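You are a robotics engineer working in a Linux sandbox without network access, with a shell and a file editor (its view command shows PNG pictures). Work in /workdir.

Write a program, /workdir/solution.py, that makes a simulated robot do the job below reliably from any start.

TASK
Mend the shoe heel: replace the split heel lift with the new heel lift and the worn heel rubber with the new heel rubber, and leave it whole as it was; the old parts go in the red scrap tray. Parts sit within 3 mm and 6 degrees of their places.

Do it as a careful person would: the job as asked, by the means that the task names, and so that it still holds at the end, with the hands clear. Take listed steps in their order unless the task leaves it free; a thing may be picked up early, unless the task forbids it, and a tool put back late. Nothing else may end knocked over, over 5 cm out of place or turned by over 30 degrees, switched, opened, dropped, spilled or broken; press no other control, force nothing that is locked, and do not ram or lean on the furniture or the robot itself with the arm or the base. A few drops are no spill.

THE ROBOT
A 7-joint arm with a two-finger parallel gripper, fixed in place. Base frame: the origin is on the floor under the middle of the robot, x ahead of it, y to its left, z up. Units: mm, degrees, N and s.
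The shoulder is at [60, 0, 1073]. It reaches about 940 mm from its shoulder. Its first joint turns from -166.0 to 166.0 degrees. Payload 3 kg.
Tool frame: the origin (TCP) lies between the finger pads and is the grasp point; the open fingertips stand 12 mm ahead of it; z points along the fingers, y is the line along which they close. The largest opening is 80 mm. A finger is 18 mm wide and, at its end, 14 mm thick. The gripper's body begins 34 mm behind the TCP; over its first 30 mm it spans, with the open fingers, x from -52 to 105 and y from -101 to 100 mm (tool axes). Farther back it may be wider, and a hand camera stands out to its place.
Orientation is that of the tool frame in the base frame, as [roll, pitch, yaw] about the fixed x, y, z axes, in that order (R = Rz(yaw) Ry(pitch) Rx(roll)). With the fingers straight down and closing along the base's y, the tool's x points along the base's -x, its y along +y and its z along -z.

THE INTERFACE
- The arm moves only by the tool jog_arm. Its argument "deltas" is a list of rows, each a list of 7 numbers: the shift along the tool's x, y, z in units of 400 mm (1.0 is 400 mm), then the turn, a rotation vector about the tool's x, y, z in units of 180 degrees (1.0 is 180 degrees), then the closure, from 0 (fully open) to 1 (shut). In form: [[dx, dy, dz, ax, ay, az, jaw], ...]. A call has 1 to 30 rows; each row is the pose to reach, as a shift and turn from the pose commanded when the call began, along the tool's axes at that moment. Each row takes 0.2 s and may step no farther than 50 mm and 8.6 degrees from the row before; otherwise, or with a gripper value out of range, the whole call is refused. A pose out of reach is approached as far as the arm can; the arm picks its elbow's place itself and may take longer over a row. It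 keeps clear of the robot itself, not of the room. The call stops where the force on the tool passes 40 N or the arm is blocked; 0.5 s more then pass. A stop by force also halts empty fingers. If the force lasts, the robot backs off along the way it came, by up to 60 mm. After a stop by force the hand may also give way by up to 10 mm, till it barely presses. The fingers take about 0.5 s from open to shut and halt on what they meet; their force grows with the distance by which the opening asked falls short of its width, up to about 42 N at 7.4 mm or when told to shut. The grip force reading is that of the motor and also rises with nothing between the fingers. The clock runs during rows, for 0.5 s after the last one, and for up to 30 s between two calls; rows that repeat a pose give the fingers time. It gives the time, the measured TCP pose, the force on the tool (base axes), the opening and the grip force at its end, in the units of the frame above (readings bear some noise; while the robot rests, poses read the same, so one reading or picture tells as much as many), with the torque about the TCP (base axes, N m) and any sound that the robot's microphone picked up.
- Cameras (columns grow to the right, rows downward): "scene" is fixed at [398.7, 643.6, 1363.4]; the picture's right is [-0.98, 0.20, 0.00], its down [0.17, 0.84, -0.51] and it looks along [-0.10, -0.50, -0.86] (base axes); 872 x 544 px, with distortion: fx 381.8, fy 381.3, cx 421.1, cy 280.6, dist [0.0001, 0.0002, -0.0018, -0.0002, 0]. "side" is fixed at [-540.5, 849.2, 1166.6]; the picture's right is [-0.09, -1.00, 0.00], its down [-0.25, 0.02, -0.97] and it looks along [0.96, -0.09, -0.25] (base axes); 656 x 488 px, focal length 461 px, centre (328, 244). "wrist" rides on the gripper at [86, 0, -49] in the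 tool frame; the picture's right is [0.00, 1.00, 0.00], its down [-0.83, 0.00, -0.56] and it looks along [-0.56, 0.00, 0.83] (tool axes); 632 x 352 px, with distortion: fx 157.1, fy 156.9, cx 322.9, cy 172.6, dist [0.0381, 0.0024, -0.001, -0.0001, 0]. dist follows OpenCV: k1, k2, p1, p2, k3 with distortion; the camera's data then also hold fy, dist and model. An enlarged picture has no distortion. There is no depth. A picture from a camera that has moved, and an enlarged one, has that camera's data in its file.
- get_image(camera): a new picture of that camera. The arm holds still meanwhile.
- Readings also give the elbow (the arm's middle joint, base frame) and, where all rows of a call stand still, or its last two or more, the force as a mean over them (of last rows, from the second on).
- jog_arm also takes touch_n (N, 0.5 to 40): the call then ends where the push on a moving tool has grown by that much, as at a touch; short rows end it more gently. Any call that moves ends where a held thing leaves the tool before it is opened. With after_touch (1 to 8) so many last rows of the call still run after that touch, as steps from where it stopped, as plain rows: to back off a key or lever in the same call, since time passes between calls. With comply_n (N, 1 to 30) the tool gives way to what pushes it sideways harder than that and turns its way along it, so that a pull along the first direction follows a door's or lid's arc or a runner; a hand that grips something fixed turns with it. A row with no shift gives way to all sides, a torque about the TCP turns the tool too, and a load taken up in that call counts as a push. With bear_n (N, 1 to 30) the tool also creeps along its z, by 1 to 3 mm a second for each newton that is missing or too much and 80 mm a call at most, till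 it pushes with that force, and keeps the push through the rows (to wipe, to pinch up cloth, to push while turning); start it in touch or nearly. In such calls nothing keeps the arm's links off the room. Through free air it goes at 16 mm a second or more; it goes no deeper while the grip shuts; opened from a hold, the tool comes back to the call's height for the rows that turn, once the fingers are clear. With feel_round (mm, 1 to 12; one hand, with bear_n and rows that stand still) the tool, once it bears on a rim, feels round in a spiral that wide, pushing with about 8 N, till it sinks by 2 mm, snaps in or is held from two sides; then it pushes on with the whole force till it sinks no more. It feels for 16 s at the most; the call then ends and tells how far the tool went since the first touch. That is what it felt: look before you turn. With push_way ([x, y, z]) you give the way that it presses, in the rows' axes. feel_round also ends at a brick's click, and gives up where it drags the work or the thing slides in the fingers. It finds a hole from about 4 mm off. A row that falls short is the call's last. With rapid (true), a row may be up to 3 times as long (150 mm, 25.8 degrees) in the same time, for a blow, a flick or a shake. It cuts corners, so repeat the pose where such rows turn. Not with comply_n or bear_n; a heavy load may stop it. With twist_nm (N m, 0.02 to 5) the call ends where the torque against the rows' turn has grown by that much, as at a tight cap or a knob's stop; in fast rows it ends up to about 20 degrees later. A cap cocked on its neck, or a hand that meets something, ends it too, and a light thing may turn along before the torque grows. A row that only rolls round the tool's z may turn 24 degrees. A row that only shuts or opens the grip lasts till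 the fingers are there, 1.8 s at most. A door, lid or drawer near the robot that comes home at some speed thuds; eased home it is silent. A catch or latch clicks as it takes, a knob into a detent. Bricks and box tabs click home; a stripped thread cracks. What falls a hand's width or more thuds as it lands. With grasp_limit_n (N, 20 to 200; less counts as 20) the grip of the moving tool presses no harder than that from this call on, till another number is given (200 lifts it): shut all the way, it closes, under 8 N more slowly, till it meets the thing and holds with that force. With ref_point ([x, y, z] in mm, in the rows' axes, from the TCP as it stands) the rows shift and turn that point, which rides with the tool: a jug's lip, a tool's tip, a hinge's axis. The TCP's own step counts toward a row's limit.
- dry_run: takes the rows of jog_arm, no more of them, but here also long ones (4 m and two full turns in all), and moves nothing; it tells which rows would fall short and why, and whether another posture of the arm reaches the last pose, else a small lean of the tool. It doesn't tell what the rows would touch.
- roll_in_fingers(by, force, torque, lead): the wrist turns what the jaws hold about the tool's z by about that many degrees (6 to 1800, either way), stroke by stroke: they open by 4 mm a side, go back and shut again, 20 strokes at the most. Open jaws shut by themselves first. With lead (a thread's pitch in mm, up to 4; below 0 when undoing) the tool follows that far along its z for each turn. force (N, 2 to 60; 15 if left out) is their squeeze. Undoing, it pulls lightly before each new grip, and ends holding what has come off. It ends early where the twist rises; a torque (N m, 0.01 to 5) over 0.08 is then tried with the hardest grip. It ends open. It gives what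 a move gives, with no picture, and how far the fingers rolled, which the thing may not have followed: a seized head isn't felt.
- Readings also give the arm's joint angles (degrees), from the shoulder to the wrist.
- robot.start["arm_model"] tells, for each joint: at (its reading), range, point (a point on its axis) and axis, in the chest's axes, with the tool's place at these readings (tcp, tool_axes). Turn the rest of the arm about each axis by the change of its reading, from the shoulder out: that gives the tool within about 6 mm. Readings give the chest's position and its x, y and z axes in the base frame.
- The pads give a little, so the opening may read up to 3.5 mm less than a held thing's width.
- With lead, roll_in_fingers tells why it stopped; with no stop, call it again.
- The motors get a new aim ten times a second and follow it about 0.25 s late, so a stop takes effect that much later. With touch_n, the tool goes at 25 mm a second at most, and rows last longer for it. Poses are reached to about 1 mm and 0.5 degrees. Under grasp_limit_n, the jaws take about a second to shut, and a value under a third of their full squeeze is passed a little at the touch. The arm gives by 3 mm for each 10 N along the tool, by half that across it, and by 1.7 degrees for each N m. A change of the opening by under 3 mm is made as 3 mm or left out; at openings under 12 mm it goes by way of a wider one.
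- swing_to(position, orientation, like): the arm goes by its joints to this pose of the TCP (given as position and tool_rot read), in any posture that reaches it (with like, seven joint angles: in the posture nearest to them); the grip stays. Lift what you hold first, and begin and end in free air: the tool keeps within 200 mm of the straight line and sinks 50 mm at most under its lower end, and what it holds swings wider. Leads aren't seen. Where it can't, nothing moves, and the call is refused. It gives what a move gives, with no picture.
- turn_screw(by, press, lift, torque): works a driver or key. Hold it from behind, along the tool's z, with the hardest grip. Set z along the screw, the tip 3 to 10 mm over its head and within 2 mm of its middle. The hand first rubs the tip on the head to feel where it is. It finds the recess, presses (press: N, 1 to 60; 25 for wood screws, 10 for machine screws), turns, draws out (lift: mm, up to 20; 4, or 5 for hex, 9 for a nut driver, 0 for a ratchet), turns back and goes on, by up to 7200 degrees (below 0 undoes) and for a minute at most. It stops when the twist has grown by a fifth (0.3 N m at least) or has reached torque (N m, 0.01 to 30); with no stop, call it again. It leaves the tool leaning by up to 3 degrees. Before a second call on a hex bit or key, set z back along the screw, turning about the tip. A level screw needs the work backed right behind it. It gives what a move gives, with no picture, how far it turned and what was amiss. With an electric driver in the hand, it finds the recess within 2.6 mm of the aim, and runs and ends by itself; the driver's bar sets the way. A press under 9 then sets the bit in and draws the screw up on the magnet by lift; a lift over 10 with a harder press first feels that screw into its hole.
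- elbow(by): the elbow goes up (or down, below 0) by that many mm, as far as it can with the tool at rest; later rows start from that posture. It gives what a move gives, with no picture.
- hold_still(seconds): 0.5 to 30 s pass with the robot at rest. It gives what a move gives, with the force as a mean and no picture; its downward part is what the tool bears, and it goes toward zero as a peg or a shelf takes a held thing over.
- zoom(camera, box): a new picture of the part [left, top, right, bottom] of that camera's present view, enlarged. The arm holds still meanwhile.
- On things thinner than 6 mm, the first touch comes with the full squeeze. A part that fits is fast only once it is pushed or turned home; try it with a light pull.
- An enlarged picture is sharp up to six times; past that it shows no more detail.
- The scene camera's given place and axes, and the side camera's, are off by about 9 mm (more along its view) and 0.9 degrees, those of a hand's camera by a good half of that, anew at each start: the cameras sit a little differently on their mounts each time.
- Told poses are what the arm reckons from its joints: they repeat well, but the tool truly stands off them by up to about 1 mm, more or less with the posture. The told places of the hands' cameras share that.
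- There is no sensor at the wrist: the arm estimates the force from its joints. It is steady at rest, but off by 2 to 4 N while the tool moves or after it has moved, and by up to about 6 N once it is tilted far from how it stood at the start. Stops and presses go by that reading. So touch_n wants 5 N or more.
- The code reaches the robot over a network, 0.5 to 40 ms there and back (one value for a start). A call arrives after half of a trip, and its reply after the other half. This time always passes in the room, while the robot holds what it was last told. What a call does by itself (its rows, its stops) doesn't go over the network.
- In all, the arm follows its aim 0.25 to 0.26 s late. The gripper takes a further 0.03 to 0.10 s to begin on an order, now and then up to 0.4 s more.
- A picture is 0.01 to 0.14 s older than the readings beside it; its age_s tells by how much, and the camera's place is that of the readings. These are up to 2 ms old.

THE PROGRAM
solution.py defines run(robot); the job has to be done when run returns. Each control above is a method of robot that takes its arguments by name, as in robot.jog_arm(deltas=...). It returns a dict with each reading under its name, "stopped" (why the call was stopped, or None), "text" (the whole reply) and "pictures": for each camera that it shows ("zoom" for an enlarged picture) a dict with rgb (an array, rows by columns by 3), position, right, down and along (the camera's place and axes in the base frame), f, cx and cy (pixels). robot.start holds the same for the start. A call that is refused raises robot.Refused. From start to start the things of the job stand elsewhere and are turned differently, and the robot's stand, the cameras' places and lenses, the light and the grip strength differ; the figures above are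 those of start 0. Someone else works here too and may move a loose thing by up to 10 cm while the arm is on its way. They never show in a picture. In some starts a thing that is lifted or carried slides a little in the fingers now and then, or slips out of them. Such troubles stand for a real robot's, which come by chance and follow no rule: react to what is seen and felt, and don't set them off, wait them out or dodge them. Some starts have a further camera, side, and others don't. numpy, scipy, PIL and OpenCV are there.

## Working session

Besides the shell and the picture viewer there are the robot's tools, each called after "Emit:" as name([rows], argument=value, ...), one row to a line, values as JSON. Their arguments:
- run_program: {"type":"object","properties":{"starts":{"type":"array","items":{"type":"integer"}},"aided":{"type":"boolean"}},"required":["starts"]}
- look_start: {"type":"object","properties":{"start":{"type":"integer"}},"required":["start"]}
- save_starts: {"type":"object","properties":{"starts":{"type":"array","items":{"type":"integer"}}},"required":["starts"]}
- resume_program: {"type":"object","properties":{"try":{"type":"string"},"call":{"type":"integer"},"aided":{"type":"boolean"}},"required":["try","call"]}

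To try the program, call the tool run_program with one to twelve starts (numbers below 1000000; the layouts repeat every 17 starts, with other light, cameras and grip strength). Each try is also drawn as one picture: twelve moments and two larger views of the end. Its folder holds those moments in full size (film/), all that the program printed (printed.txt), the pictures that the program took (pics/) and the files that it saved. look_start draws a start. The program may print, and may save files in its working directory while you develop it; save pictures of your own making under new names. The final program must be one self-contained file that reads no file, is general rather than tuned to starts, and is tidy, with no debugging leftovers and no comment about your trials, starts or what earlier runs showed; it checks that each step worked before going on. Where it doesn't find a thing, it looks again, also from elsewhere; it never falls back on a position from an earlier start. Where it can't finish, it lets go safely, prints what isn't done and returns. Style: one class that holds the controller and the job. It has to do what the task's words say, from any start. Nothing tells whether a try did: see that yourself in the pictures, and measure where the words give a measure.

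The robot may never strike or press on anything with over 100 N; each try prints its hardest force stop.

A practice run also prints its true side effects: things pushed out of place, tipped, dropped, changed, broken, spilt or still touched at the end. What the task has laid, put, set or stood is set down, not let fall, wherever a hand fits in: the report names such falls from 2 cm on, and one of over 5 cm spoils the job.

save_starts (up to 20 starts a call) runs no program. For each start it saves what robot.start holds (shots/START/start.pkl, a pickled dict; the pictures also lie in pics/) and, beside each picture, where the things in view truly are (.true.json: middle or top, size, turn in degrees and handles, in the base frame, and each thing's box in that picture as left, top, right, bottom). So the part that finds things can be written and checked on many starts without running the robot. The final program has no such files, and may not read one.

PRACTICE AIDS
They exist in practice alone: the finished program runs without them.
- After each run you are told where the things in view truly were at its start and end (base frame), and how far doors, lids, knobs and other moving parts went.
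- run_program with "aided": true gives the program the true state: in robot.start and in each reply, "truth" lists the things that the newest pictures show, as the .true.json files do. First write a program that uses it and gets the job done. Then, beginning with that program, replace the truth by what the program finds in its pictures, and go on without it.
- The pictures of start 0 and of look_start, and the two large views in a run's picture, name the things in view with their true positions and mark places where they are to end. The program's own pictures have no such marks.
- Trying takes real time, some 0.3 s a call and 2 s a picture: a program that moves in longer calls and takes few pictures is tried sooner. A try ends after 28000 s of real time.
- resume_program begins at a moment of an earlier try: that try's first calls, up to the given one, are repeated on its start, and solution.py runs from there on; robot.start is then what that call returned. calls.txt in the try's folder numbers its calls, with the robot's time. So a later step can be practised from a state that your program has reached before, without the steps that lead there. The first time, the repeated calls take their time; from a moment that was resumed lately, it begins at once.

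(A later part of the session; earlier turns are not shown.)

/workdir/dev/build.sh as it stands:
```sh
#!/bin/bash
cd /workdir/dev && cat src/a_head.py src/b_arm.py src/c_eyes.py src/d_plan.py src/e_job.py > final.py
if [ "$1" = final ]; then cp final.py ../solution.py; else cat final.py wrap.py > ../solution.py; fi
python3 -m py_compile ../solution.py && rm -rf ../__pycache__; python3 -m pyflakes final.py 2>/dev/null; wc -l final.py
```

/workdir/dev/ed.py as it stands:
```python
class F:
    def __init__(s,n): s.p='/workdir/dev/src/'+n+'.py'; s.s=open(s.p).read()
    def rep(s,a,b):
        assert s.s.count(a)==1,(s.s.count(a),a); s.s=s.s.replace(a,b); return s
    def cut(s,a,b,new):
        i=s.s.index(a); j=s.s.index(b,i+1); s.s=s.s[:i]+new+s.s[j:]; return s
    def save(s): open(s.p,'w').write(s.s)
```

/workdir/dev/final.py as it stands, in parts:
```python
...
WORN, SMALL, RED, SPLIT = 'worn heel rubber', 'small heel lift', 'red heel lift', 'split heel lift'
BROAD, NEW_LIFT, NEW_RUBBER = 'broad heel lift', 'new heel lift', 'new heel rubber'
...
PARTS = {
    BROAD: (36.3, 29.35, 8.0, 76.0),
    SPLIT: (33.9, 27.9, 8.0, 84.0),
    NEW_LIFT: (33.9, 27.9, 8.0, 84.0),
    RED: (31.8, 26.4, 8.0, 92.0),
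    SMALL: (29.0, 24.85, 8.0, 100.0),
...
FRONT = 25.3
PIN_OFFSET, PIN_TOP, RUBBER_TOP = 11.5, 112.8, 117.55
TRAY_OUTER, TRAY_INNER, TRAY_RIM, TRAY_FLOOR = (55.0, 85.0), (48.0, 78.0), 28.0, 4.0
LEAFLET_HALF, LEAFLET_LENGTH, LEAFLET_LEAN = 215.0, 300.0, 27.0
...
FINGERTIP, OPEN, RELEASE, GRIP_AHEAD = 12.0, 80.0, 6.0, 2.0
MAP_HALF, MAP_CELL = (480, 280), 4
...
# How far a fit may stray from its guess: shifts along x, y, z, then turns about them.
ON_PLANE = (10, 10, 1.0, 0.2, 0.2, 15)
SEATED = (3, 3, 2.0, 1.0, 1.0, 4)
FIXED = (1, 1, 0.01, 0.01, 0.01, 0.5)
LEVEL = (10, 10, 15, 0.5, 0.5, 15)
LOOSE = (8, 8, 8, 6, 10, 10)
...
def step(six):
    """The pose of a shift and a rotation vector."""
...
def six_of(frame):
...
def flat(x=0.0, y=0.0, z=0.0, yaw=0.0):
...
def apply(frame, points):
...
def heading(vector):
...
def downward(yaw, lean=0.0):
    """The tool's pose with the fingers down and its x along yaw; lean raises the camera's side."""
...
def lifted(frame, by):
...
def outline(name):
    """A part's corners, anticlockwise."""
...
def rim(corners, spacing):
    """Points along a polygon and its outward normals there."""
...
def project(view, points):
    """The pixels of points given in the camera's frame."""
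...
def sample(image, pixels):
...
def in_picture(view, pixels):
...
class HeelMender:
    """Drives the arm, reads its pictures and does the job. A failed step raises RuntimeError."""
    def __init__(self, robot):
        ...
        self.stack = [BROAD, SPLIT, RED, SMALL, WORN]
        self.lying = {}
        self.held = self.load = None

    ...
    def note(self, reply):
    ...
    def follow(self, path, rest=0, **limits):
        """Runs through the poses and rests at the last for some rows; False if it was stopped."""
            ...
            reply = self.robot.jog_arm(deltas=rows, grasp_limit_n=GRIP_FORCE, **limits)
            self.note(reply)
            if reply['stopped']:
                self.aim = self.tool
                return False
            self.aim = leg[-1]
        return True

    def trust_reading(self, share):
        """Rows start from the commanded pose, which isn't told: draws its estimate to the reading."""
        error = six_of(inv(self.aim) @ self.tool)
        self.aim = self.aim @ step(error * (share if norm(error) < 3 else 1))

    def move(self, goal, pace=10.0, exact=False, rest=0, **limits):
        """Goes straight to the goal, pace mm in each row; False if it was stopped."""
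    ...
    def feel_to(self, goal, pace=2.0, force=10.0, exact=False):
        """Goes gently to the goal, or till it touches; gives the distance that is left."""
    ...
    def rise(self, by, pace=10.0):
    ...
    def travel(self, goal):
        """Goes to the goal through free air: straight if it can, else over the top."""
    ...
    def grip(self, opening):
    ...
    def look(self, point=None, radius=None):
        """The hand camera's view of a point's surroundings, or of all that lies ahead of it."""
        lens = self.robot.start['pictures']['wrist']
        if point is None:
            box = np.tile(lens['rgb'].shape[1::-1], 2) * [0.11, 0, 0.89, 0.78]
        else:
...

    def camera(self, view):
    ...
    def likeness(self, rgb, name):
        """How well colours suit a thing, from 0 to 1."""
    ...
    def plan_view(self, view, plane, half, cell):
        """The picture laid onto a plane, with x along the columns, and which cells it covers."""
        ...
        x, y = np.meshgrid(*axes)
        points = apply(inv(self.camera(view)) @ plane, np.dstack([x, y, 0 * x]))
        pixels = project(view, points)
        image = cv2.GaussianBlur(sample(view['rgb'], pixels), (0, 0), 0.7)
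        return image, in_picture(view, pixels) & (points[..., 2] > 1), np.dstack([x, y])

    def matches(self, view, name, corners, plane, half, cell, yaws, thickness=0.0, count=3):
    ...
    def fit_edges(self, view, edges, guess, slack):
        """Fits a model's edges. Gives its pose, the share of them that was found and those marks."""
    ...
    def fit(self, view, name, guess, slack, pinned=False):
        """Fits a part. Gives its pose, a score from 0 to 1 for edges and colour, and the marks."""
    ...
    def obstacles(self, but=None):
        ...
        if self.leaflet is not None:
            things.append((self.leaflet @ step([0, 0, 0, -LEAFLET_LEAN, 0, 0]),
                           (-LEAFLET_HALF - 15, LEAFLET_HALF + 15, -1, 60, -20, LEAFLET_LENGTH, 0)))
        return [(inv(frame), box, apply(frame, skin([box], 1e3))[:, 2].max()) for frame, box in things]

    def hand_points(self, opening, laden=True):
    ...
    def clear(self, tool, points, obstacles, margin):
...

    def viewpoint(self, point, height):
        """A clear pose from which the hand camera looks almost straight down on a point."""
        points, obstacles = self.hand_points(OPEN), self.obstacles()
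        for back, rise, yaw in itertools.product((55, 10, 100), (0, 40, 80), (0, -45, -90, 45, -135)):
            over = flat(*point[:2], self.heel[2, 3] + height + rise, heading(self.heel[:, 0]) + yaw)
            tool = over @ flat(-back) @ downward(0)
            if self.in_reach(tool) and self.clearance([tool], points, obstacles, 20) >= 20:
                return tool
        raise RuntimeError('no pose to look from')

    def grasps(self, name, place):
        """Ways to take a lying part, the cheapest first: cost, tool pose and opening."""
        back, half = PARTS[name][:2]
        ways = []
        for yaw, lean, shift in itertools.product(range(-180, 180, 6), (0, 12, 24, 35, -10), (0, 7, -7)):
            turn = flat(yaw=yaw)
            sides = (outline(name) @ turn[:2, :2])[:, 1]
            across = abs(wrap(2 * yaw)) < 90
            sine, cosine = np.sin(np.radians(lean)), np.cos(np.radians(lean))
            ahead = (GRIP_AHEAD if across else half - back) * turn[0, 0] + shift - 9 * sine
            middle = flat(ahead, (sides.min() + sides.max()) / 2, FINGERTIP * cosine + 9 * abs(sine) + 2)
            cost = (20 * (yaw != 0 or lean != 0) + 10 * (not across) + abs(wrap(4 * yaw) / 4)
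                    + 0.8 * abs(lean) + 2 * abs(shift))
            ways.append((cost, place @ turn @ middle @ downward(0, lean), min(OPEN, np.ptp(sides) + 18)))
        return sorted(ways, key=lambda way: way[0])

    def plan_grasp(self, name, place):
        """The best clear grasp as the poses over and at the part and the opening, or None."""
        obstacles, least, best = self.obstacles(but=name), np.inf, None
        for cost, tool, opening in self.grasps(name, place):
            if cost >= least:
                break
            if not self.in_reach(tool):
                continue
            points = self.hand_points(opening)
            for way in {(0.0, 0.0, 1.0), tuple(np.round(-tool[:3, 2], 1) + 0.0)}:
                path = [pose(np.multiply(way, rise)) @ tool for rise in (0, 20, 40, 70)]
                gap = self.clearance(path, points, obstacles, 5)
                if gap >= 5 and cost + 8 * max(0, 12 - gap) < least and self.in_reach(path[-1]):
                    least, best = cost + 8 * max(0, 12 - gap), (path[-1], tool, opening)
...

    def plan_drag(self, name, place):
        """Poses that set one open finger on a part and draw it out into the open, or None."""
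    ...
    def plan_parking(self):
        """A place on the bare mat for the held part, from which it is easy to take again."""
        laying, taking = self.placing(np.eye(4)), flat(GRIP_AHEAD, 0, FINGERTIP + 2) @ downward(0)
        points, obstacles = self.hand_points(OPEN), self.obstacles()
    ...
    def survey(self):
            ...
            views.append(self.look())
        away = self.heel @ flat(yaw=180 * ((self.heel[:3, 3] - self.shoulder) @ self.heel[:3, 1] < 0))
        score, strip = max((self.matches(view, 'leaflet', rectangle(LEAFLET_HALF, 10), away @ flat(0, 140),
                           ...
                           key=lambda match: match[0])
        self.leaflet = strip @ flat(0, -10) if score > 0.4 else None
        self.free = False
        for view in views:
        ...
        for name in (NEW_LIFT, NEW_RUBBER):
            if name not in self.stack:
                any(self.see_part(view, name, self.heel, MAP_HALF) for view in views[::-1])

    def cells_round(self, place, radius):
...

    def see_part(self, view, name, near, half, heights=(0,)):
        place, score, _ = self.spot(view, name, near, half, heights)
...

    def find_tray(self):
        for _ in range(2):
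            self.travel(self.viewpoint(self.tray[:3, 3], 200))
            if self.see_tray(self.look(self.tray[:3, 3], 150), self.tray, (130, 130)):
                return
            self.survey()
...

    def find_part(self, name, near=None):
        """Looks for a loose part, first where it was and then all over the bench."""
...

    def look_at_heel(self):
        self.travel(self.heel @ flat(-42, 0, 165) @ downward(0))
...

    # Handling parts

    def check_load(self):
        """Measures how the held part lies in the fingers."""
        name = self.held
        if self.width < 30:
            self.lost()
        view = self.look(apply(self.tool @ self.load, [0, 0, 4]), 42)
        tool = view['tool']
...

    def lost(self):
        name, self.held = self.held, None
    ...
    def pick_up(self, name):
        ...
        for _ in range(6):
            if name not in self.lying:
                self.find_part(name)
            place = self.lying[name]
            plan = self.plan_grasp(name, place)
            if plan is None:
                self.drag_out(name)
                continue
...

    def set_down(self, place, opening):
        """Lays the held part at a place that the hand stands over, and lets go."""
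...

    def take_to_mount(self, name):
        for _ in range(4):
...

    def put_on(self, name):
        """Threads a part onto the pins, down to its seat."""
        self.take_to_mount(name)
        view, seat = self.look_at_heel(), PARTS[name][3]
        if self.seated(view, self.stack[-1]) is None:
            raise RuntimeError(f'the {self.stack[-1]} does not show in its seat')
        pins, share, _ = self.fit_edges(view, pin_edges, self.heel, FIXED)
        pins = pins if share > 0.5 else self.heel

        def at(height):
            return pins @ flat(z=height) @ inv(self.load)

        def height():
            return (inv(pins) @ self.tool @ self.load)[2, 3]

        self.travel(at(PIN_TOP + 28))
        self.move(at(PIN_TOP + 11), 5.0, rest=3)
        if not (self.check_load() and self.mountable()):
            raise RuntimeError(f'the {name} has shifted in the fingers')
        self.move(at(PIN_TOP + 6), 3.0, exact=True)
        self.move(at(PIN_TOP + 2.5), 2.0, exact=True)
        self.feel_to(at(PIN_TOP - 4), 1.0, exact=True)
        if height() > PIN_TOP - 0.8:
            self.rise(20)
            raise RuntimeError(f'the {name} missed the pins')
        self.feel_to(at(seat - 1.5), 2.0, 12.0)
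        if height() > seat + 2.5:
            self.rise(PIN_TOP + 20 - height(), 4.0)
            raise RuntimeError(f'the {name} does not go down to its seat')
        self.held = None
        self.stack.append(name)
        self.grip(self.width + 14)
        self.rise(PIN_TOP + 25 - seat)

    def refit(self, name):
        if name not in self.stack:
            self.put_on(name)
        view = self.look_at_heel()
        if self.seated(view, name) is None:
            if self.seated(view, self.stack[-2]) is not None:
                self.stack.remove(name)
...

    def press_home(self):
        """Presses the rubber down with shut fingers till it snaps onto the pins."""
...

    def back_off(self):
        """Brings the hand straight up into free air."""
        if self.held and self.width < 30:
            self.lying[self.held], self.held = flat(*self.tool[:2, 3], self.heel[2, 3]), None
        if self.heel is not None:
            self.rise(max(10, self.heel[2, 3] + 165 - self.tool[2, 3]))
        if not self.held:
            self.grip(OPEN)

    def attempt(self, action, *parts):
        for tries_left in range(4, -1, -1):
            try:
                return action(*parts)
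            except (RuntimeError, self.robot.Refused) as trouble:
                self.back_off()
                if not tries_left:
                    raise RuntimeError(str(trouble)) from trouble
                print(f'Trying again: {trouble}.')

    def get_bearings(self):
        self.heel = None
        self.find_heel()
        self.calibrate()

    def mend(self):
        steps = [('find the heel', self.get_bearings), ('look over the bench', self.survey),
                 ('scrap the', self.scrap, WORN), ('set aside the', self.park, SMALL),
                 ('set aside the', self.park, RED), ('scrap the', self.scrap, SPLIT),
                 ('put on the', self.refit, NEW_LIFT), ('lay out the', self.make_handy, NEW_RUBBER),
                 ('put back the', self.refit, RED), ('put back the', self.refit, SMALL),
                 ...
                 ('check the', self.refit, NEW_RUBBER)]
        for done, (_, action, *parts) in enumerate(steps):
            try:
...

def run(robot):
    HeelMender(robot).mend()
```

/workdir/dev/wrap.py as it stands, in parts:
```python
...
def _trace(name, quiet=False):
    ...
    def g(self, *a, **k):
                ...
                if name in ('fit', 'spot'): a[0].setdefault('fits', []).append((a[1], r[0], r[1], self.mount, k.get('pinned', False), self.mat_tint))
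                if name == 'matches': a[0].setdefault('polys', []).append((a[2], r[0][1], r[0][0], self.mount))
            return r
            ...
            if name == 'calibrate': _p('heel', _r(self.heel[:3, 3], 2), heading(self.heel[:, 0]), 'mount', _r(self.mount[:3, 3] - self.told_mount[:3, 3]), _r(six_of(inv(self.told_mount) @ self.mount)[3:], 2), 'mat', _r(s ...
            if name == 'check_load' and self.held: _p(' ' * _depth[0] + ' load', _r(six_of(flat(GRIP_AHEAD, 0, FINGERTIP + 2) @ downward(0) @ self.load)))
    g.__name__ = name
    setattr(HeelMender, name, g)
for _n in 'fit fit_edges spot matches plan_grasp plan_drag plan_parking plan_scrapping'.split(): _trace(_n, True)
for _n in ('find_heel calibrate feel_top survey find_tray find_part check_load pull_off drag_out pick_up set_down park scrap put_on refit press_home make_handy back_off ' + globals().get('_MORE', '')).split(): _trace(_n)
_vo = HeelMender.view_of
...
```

```bash
cd /workdir/dev && python3 - <<'E'
from ed import F
f=F('a_head')
f.rep("ON_PLANE = (10, 10, 1.0, 0.2, 0.2, 15)","ON_PLANE = (10, 10, 0.1, 0.2, 0.2, 15)")
f.rep("SEATED = (3, 3, 2.0, 1.0, 1.0, 4)","SEATED = (0.7, 0.7, 1.0, 0.5, 0.5, 2)")
f.rep("FIXED = (1, 1, 0.01,","FIXED = (1.4, 1.4, 0.01,")
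f.save()

f=F('b_arm')
f.rep("        self.lying = {}\n","        self.lying, self.missing = {}, {}\n")
f.rep('''            self.note(reply)
            if reply['stopped']:
                self.aim = self.tool
                return False
            self.aim = leg[-1]
        return True
''','''            self.note(reply)
            self.aim = self.tool if reply['stopped'] else leg[-1]
            if self.held and (self.width < 30 or 'left the tool' in (reply['stopped'] or '')):
                self.lost()
            if reply['stopped']:
                return False
        return True

    def lost(self):
        name, self.held = self.held, None
        self.missing[name], self.opening = self.tool, min(OPEN, max(self.width, 2 * PARTS[name][1]) + 14)
        raise RuntimeError(f'the {name} is not in the fingers')
''')
f.save()

f=F('c_eyes')
f.rep('''        points = apply(inv(self.camera(view)) @ plane, np.dstack([x, y, 0 * x]))
        pixels = project(view, points)
        image = cv2.GaussianBlur(sample(view['rgb'], pixels), (0, 0), 0.7)
        return image, in_picture(view, pixels) & (points[..., 2] > 1), np.dstack([x, y])
''','''        cells = apply(plane, np.dstack([x, y, 0 * x]))
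        points = apply(inv(self.camera(view)), cells)
        pixels = project(view, points)
        image = cv2.GaussianBlur(sample(view['rgb'], pixels), (0, 0), 0.7)
        seen = in_picture(view, pixels) & (points[..., 2] > 1) & ~self.behind_leaflet(view, cells)
        return image, seen, np.dstack([x, y])

    def behind_leaflet(self, view, points):
        """Which points the leaflet hides; it shows drawings of the parts there."""
        if self.leaflet is None:
            return np.zeros(points.shape[:-1], bool)
        eye, points = apply(inv(self.leaflet), self.camera(view)[:3, 3]), apply(inv(self.leaflet), points)
        crossing = eye + (points - eye) * eye[1] / np.minimum(eye[1] - points[..., 1:2], -1.0)
        return (points[..., 1] > 3) & (abs(crossing[..., 0]) < LEAFLET_HALF + 15)
''')
f.save()

f=F('d_plan')
f.rep('''            things.append((self.leaflet @ step([0, 0, 0, -LEAFLET_LEAN, 0, 0]),
                           (-LEAFLET_HALF - 15, LEAFLET_HALF + 15, -1, 60, -20, LEAFLET_LENGTH, 0)))
''','''            half = LEAFLET_HALF + 15
            things.append((self.leaflet, (-half, half, -1, 60, -20, LEAFLET_LENGTH, 0)))
''')
f.cut("    def grasps(","    def plan_drag(",'''    def grasps(self, name, place):
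        """Firm ways to take a lying part, the cheapest first: cost, tool pose and opening."""
        back, half = PARTS[name][:2]
        stances = [(skew, 0) for skew in (0, 6, -6, 12, -12, 18, -18)] + [(0, 12), (6, 12), (-6, 12)]
        ways = []
        for side, (skew, lean), shift in itertools.product((0, 180, 90, -90), stances, (0, 7, -7)):
            turn, across = flat(yaw=side + skew), side % 180 == 0
            sides = (outline(name) @ turn[:2, :2])[:, 1]
            sine, cosine = np.sin(np.radians(lean)), np.cos(np.radians(lean))
            ahead = (GRIP_AHEAD if across else half - back) * turn[0, 0] + shift - 9 * sine
            middle = flat(ahead, (sides.min() + sides.max()) / 2, FINGERTIP * cosine + 9 * sine + 1.2)
            cost = 20 * (side != 0) + 10 * (not across) + 2 * abs(skew) + 2 * lean + 2 * abs(shift)
            ways.append((cost, place @ turn @ middle @ downward(0, lean), min(OPEN, np.ptp(sides) + 18)))
        return sorted(ways, key=lambda way: way[0])

    def plan_grasp(self, name, place):
        """The best clear grasp as the tool's pose and the opening, or None."""
        obstacles, least, best = self.obstacles(but=name), np.inf, None
        margin = 5.0 if place[2, 3] < self.heel[2, 3] + 40 else 0.3
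        for cost, tool, opening in self.grasps(name, place):
            points = self.hand_points(opening)
            tool = lifted(tool, max(0, self.heel[2, 3] + 0.8 - apply(tool, points)[:, 2].min()))
            if cost < least and self.clear(tool, points, obstacles, margin):
                cost += 8 * max(0, 12 - self.clearance([tool, lifted(tool, 35)], points, obstacles))
                if cost < least:
                    least, best = cost, (tool, opening)
        return best

''')
f.rep("laying, taking = self.placing(np.eye(4)), flat(GRIP_AHEAD, 0, FINGERTIP + 2) @ downward(0)","laying, taking = self.placing(np.eye(4)), self.grasps(self.held, np.eye(4))[0][1]")
f.save()

f=F('e_job')
f.rep('''        away = self.heel @ flat(yaw=180''','''        self.leaflet = None
        away = self.heel @ flat(yaw=180''')
f.rep("        self.leaflet = strip @ flat(0, -10) if score > 0.4 else None\n","        if score > 0.4:\n            self.leaflet = strip @ step([0, -10, 0, -LEAFLET_LEAN, 0, 0])\n")
f.rep('''            if name not in self.stack:
                any(self.see_part(view, name, self.heel, MAP_HALF) for view in views[::-1])
''','''            if name not in self.stack and name != self.held:
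                self.see_part(views, name, self.heel, MAP_HALF)
''')
f.cut("    def see_part(","    def find_tray(",'''    def see_part(self, views, name, near, half, heights=(0,), slack=ON_PLANE):
        place, score, _ = max((self.spot(view, name, near, half, heights, slack=slack) for view in views),
                              key=lambda fit: fit[1])
        if score > 0.6:
            self.lying[name] = place
        return score > 0.6

''')
f.cut("    def find_part(","    # Handling parts",'''    def find_part(self, name):
        """Looks for a missing part, first where it was last and then all over the bench."""
        spots = [self.heel @ flat(x, y) for x, y in ((-110, -50), (-40, 70), (60, -100), (-250, -30),
                                                     (130, 70), (220, -90), (340, -20), (-400, 0))]
        last = self.missing.get(name, spots[0])
        x, y, z = (inv(self.heel) @ last)[:3, 3]
        over_shoe = -70 < x < 240 and abs(y) < 70 and z > 70
        if over_shoe and self.find_on_shoe(name):
            return
        for spot in [last] + sorted(spots, key=lambda spot: norm((spot - last)[:2, 3])):
            spot = flat(*spot[:2, 3], self.heel[2, 3], heading(self.heel[:, 0]))
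            tool = self.viewpoint(spot[:3, 3], 190)
            if tool is not None:
                self.travel(tool)
                if self.see_part([self.look()], name, spot, (190, 190), (0, 8)):
                    return
        if over_shoe or not self.find_on_shoe(name):
            raise RuntimeError(f'the {name} is not in sight')

    def find_on_shoe(self, name):
        """Looks for a part that has dropped onto the pins or lies on the shoe."""
        view, top = self.look_at_heel(), sum(PARTS[self.stack[-1]][2:])
        if top == PARTS[name][3] and self.uppermost(view, [name, self.stack[-1]])[0] == name:
            self.stack.append(name)
            return True
        middle = self.heel @ flat(80)
        self.travel(self.heel @ flat(z=210) @ downward(0))
        return self.see_part([self.look(apply(middle, [0, 0, 100]), 130)], name, middle, (120, 50),
                             (86, 96, 106, 116), LOOSE)

    def look_at_heel(self):
        self.travel(self.heel @ flat(-42, 0, 165) @ downward(0))
        return self.look(apply(self.heel, [0, 0, sum(PARTS[self.stack[-1]][2:])]), 45)

    def uppermost(self, view, names):
        """Which of these parts the view shows on top and in its seat, and its pose; or two Nones."""
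        fits = [(name, *self.fit(view, name, self.heel @ flat(x, y, PARTS[name][3]), SEATED, pinned=True))
                for name in names for x, y in ((0, 0), (1, 0), (-1, 0), (0, 0.7), (0, -0.7))]
        name, place, score, _ = max(fits, key=lambda fit: fit[2])
        return (name, place) if score > 0.7 else (None, None)

''')
f.rep('''            self.travel(self.viewpoint(self.tray[:3, 3], 200))
            if self.see_tray(self.look(self.tray[:3, 3], 150), self.tray, (130, 130)):
''','''            if self.see_tray(self.look_down_on(self.tray, 200, 150), self.tray, (130, 130)):
''')
f.rep('''            tool = self.viewpoint(spot[:3, 3], 190)
            if tool is not None:
                self.travel(tool)
                if self.see_part([self.look()], name, spot, (190, 190), (0, 8)):
                    return
''','''            if (self.viewpoint(spot, 190) is not None
                    and self.see_part([self.look_down_on(spot, 190)], name, spot, (190, 190), (0, 8))):
                return
''')
f.rep('''    def look_at_heel(self):''','''    def look_down_on(self, place, height, radius=None):
        tool = self.viewpoint(place, height)
        if tool is None:
            raise RuntimeError('no pose to look from')
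        self.travel(tool)
        return self.look(place[:3, 3], radius)

    def look_at_heel(self):''')
f.rep('''        name = self.held
        if self.width < 30:
            self.lost()
''','''        name = self.held
''')
f.cut("    def lost(self):","    def set_down(",'''    def forget(self, name):
        """Notes that a part is not where it was taken to be."""
        if name in self.stack:
            self.stack.remove(name)
            self.missing[name] = self.heel @ flat(z=PARTS[name][3])
        else:
            self.missing[name] = self.lying.pop(name)

    def close_on(self, name, place):
        self.grip(0)
        self.forget(name)
        self.held, self.load = name, inv(self.tool) @ place
        if self.width < 2 * PARTS[name][1] - 6:
            self.lost()

    def pull_off(self, name):
        """Draws the uppermost part off the pins."""
        shown, place = self.uppermost(self.look_at_heel(), self.stack[-2:])
        if shown != name:
            return self.forget(name)
        seat = flat(*place[:2, 3], self.heel[2, 3] + PARTS[name][3], heading(place[:, 0]))
        tool = seat @ flat(GRIP_AHEAD, 0, FINGERTIP + 1.8) @ downward(0)
        self.grip(2 * PARTS[name][1] + 16)
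        self.move(lifted(tool, self.aim[2, 3] - tool[2, 3]), 25.0)
        self.move(lifted(tool, 14))
        if self.feel_to(tool, exact=True) > 2.5:
            raise RuntimeError(f'the fingers do not get round the {name}')
        self.close_on(name, seat)
        if not (self.rise(8, 2.0) and self.rise(PIN_TOP + 12 - PARTS[name][3], 5.0)):
            self.held = None
            self.stack.append(name)
            self.grip(self.width + 14)
            raise RuntimeError(f'the {name} does not come off')

    def drag_out(self, name):
        """Draws a part that the fingers cannot get round into the open with one fingertip."""
        plan, place = self.plan_drag(name, self.lying[name]), self.lying[name]
        if plan is None:
            self.forget(name)
            raise RuntimeError(f'the hand cannot get at the {name}')
        start, end = plan
        self.grip(OPEN)
        self.travel(lifted(start, 70))
        self.forget(name)
        if self.feel_to(lifted(start, 8), 5.0) < 3:
            self.feel_to(lifted(start, -4), 1.0)
            self.move(lifted(end, -4), 4.0)
            self.missing[name] = end @ inv(start) @ place
        self.rise(70)

    def look_again(self, name):
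        """The pose of a lying part as seen from right over it, or None."""
        place = self.lying[name]
        view = self.look(place[:3, 3], 55)
        now, score, _ = self.spot(view, name, place, (15, 15), turn=7.5)
        if score < 0.85:
            other, other_score, _ = self.spot(view, name, place, (15, 15), (-6, 0, 6), 15, LOOSE)
            if other_score > score + 0.12:
                now, score = other, other_score
        return now if score > 0.5 else None

    def pick_up(self, name):
        """Takes a loose part, unless it turns out to lie elsewhere or has to be drawn out first."""
        place = self.lying[name]
        plan = self.plan_grasp(name, place)
        if plan is None:
            return self.drag_out(name)
        tool, opening = plan
        self.grip(opening)
        self.travel(lifted(tool, 70))
        now = self.look_again(name)
        if now is None:
            return self.forget(name)
        self.lying[name] = now
        if abs(six_of(inv(place) @ now)).max() > 3.5:
            return
        tool = now @ inv(place) @ tool
        if self.feel_to(lifted(tool, 12), 5.0) > 3 or self.feel_to(tool) > 2.5:
            self.rise(70)
            return self.forget(name)
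        self.mark_free(self.cells_round(now, 45), True)
        self.close_on(name, now)
        self.move(lifted(tool, 70), 8.0)
        self.check_load()

    def take(self, name):
        """Gets a part into the fingers from wherever it is."""
        for _ in range(10):
            if self.held == name:
                return
            if name in self.stack:
                self.pull_off(name)
            elif name in self.lying:
                self.pick_up(name)
            else:
                self.find_part(name)
        raise RuntimeError(f'the {name} could not be picked up')

''')
f.cut("    def set_down(","    def take_to_mount(",'''    def set_down(self, place, spare):
        """Lays the held part at a place and opens the fingers by spare mm."""
        self.travel(lifted(self.placing(place), 70))
        self.check_load()
        tool = self.placing(place)
        self.move(lifted(tool, 45), 10.0)
        if self.feel_to(lifted(tool, 14), 5.0) > 3:
            raise RuntimeError(f'something is in the way of the {self.held}')
        self.feel_to(lifted(tool, -1.5), 1.5)
        name, self.held = self.held, None
        self.lying[name] = place
        self.grip(self.width + spare)
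        self.rise(70)

    def park(self, name):
        """Puts a part on a bare piece of the mat, turned so that it is easy to take."""
        self.take(name)
        for _ in range(4):
            place = self.plan_parking()
            view = self.look_down_on(place, 125, 75)
            image, seen, _ = self.plan_view(view, self.heel, MAP_HALF, MAP_CELL)
            self.mark_free(seen & self.cells_round(place, 48), self.likeness(image, 'mat') > 0.1)
            if self.room(place) > 38:
                return self.set_down(place, 14)
        raise RuntimeError('no free place on the mat')

    def scrap(self, name):
        """Lays a part in the tray, unless it is there already, and sees that it lies there."""
        if name not in self.lying or not self.in_tray(self.lying[name]):
            self.take(name)
            self.find_tray()
            self.set_down(self.plan_scrapping(), RELEASE)
        view = self.look_down_on(self.tray, 130, 110)
        self.see_tray(view, self.tray, (130, 130))
        floor = self.tray @ flat(z=TRAY_FLOOR)
        if not (self.see_part([view], name, floor, TRAY_OUTER)
                or self.see_part([view], name, floor, TRAY_OUTER, (4, 12), LOOSE)):
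            self.forget(name)
            self.find_part(name)
        if name not in self.lying or not self.in_tray(self.lying[name]):
            raise RuntimeError(f'the {name} is not in the tray')

''')
f.cut("    def put_on(","    def press_home(",'''    def put_on(self, name):
        """Threads a part onto the pins, down to its seat."""
        self.take_to_mount(name)
        pins, share, _ = self.fit_edges(self.look_at_heel(), pin_edges, self.heel, FIXED)
        pins, seat = pins if share > 0.5 else self.heel, PARTS[name][3]

        def at(height):
            return pins @ flat(z=height) @ inv(self.load)

        def height():
            return (inv(pins) @ self.tool @ self.load)[2, 3]

        self.travel(at(PIN_TOP + 28))
        self.move(at(PIN_TOP + 11), 5.0, rest=3)
        if not (self.check_load() and self.mountable()):
            raise RuntimeError(f'the {name} has shifted in the fingers')
        self.move(at(PIN_TOP + 6), 3.0, exact=True)
        self.move(at(PIN_TOP + 2.5), 2.0, exact=True)
        self.feel_to(at(PIN_TOP - 5), 1.0, exact=True)
        if height() < PIN_TOP - 2.8:
            self.feel_to(lifted(self.aim, seat - 1.5 - height()), 2.0, 12.0)
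        if height() > seat + 2.2:
            self.follow([self.aim], rest=4, bear_n=12, feel_round=2.5, push_way=(-self.aim[2, :3]).tolist())
        if height() > seat + 2.2:
            self.rise(PIN_TOP + 20 - height(), 4.0)
            raise RuntimeError(f'the {name} does not go down to its seat')
        self.held = None
        self.stack.append(name)
        self.grip(self.width + 14)
        self.rise(PIN_TOP + 25 - seat)

    def refit(self, name):
        """Puts a part on the heel, unless it is there already, and sees that it sits in its seat."""
        if name not in self.stack:
            self.put_on(name)
        if self.uppermost(self.look_at_heel(), self.stack[-2:])[0] != name:
            self.forget(name)
            raise RuntimeError(f'the {name} is not in its seat')

''')
f.rep('''        if name not in self.lying:
            self.find_part(name)
        _, tool, opening = self.grasps(name, self.lying[name])[0]
        if not self.clear(tool, self.hand_points(opening), self.obstacles(name), 12):
            self.park(name)
''','''        if name != self.held and name not in self.lying:
            self.find_part(name)
        if name in self.lying:
            _, tool, opening = self.grasps(name, self.lying[name])[0]
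            if self.clear(tool, self.hand_points(opening), self.obstacles(name), 12):
                return
        self.park(name)
''')
f.cut("    def back_off(","    def get_bearings(",'''    def back_off(self):
        """Brings the hand straight up into free air."""
        if not self.held:
            self.grip(self.opening)
        if self.heel is not None:
            self.rise(max(10, self.heel[2, 3] + 165 - self.tool[2, 3]))
        if not self.held:
            self.grip(OPEN)

    def attempt(self, action, *parts):
        """Does a step, starting it afresh from free air when it goes wrong; False if it never works."""
        for again in range(6):
            try:
                if again:
                    self.back_off()
                action(*parts)
                return True
            except (RuntimeError, self.robot.Refused) as trouble:
                print(f'Trouble: {trouble}.')
        return False

    def let_go(self):
        """Sets down what the hand still holds, right below it if nowhere else, and clears off."""
        if self.held and not self.attempt(self.park, self.held) and self.held:
            self.feel_to(lifted(self.aim, self.heel[2, 3] + FINGERTIP - self.aim[2, 3]), 2.0)
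            self.held, self.opening = None, min(OPEN, self.width + 14)
        self.back_off()

''')
f.cut("        for done, (_, action","\n\ndef run(",'''        undone = []
        for index, (_, action, *parts) in enumerate(steps):
            if not self.attempt(action, *parts):
                self.attempt(self.let_go)
                if action != self.scrap or parts[0] in self.stack:
                    undone += steps[index:]
                    break
                undone.append(steps[index])
        self.attempt(self.rise, 80, 25.0)
        if undone:
            print('Not done:', '; '.join(' '.join([words, *parts]) for words, _, *parts in undone))
        else:
            print('The heel is mended and the old parts are in the tray.')
''')
f.save()
f=F('d_plan')
f.rep('''    def viewpoint(self, point, height):
        """A clear pose from which the hand camera looks almost straight down on a point."""''','''    def viewpoint(self, place, height):
        """A clear pose from which the hand camera looks almost straight down on a place, or None."""''')
f.rep("over = flat(*point[:2],","over = flat(*place[:2, 3],")
f.rep("                return tool\n        raise RuntimeError('no pose to look from')\n","                return tool\n        return None\n")
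f.save()
f=F('c_eyes')
f.rep("        if point is None:\n","        if radius is None:\n");f.save()
s=open('wrap.py').read().replace("find_part check_load","find_part find_on_shoe let_go check_load").replace("'fit fit_edges spot","'fit uppermost fit_edges spot")
s=s.replace("                if name == 'matches'","                if name == 'uppermost' and r[0]: a[0].setdefault('fits', []).append((r[0], r[1], 1, self.mount, True, self.mat_tint))\n                if name == 'matches'")
s=s.replace("flat(GRIP_AHEAD, 0, FINGERTIP + 2) @ downward(0) @ self.load","flat(GRIP_AHEAD, 0, FINGERTIP + 1.5) @ downward(0) @ self.load")
open('wrap.py','w').write(s)
E
./build.sh
cat > t12.py <<'E'
import pickle,time,sys
exec(open('final.py').read())
from lay import L,origin
def setup(k):
    class R: pass
    r=R();r.start=pickle.load(open(f'../shots/{k}/start.pkl','rb'));m=HeelMender(r);T=L[k]
    m.heel=flat(*origin(T),-45);m.tray=m.heel@flat(306,-35)
    if 'heel leaflet' in T:
        o=T['heel leaflet'];m.leaflet=flat(*o['centre'][:2],740,o['yaw'])@step([0,-68,0,-LEAFLET_LEAN,0,0])
    else: m.leaflet=m.heel@step([0,95,0,-LEAFLET_LEAN,0,0])
    m.free=np.zeros((141,241),bool);x,y=np.meshgrid(*(np.arange(-h,h+1,4) for h in MAP_HALF));v0=(inv(m.heel)@m.leaflet)[1,3]
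    m.mark_free(True,(x>-365)&(x<405)&(y>-168)&(y<min(132,v0))&~((x>-40)&(x<210)&(abs(y)<45)))
    for n in (NEW_LIFT,NEW_RUBBER):
        o=T[n];m.lying[n]=flat(*o['centre'][:2],740,o['yaw'])@flat((PARTS[n][0]-FRONT)/2)
    m.stack=[BROAD];return m,v0
def desc(m,n):
    P=m.lying[n];g=m.plan_grasp(n,P)
    if g is None: return 'DRAG' if m.plan_drag(n,P) else 'NONE'
    Q=inv(P)@g[0];return '%4.0f/%2.0f'%(heading(Q[:,0]),np.degrees(np.arcsin(Q[2,0])))
if __name__=='__main__':
  rng=np.random.default_rng(0)
  for k in range(17):
    m,v0=setup(k);out=[desc(m,NEW_LIFT)];m.lying.pop(NEW_LIFT);m.stack=[BROAD,NEW_LIFT];out.append(desc(m,NEW_RUBBER))
    bad=[];nd=0
    for _ in range(25):
        while 1:
            P=m.heel@flat(rng.uniform(-330,230),rng.uniform(-140,v0-25),0,rng.uniform(0,360))
            if m.clearance([P],np.insert(rim(outline(RED),4)[0],2,3,axis=1),m.obstacles(NEW_RUBBER))>0: break
        m.lying={RED:P};d=desc(m,RED);nd+=d=='DRAG';m.lying={}
        if d=='NONE': bad.append(np.round((inv(m.heel)@P)[:2,3]).astype(int).tolist())
    print(k,'v0 %.0f'%v0,*out,'drags',nd,bad)
E
time python3 t12.py
```

```text
1189 final.py
0 v0 95   -0/ 0   -0/ 0 drags 8 [[-321, 31], [-232, 41], [-260, 1], [-283, 35], [-196, 44], [-218, 58], [-247, 64], [-307, 14], [-314, 11], [-293, 37]]
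1 v0 95  -18/ 0   -0/ 0 drags 5 []
2 v0 128   90/ 0   -0/12 drags 3 [[37, 82]]
3 v0 95 DRAG   90/ 0 drags 2 []
4 v0 95    0/ 0    6/12 drags 3 [[156, -74]]
5 v0 95 DRAG NONE drags 6 [[-311, 67]]
6 v0 140    0/ 0   -0/ 0 drags 3 [[225, 95]]
7 v0 95   -0/ 0  -90/ 0 drags 6 [[-330, -7], [-316, -2], [-167, 63], [-330, -39], [-261, 3], [-304, 62], [-233, 33]]
8 v0 95  -72/ 0   -0/ 0 drags 4 [[146, -79], [-288, 53], [-277, 64], [201, -74]]
9 v0 161 DRAG   -0/ 0 drags 7 []
10 v0 95    0/ 0   -6/ 0 drags 2 []
11 v0 95 DRAG  180/ 0 drags 5 [[190, -72]]
12 v0 95    0/ 0  -12/ 0 drags 4 [[221, 62]]
13 v0 95 -108/ 0   90/ 0 drags 5 [[-301, 51], [-305, 23]]
14 v0 95    0/ 0 DRAG drags 4 []
15 v0 95   -0/ 0 DRAG drags 2 []
16 v0 95    0/ 0    6/ 0 drags 6 [[-318, 68]]
real	2m11.210s
user	2m11.194s
sys	0m0.124s
```

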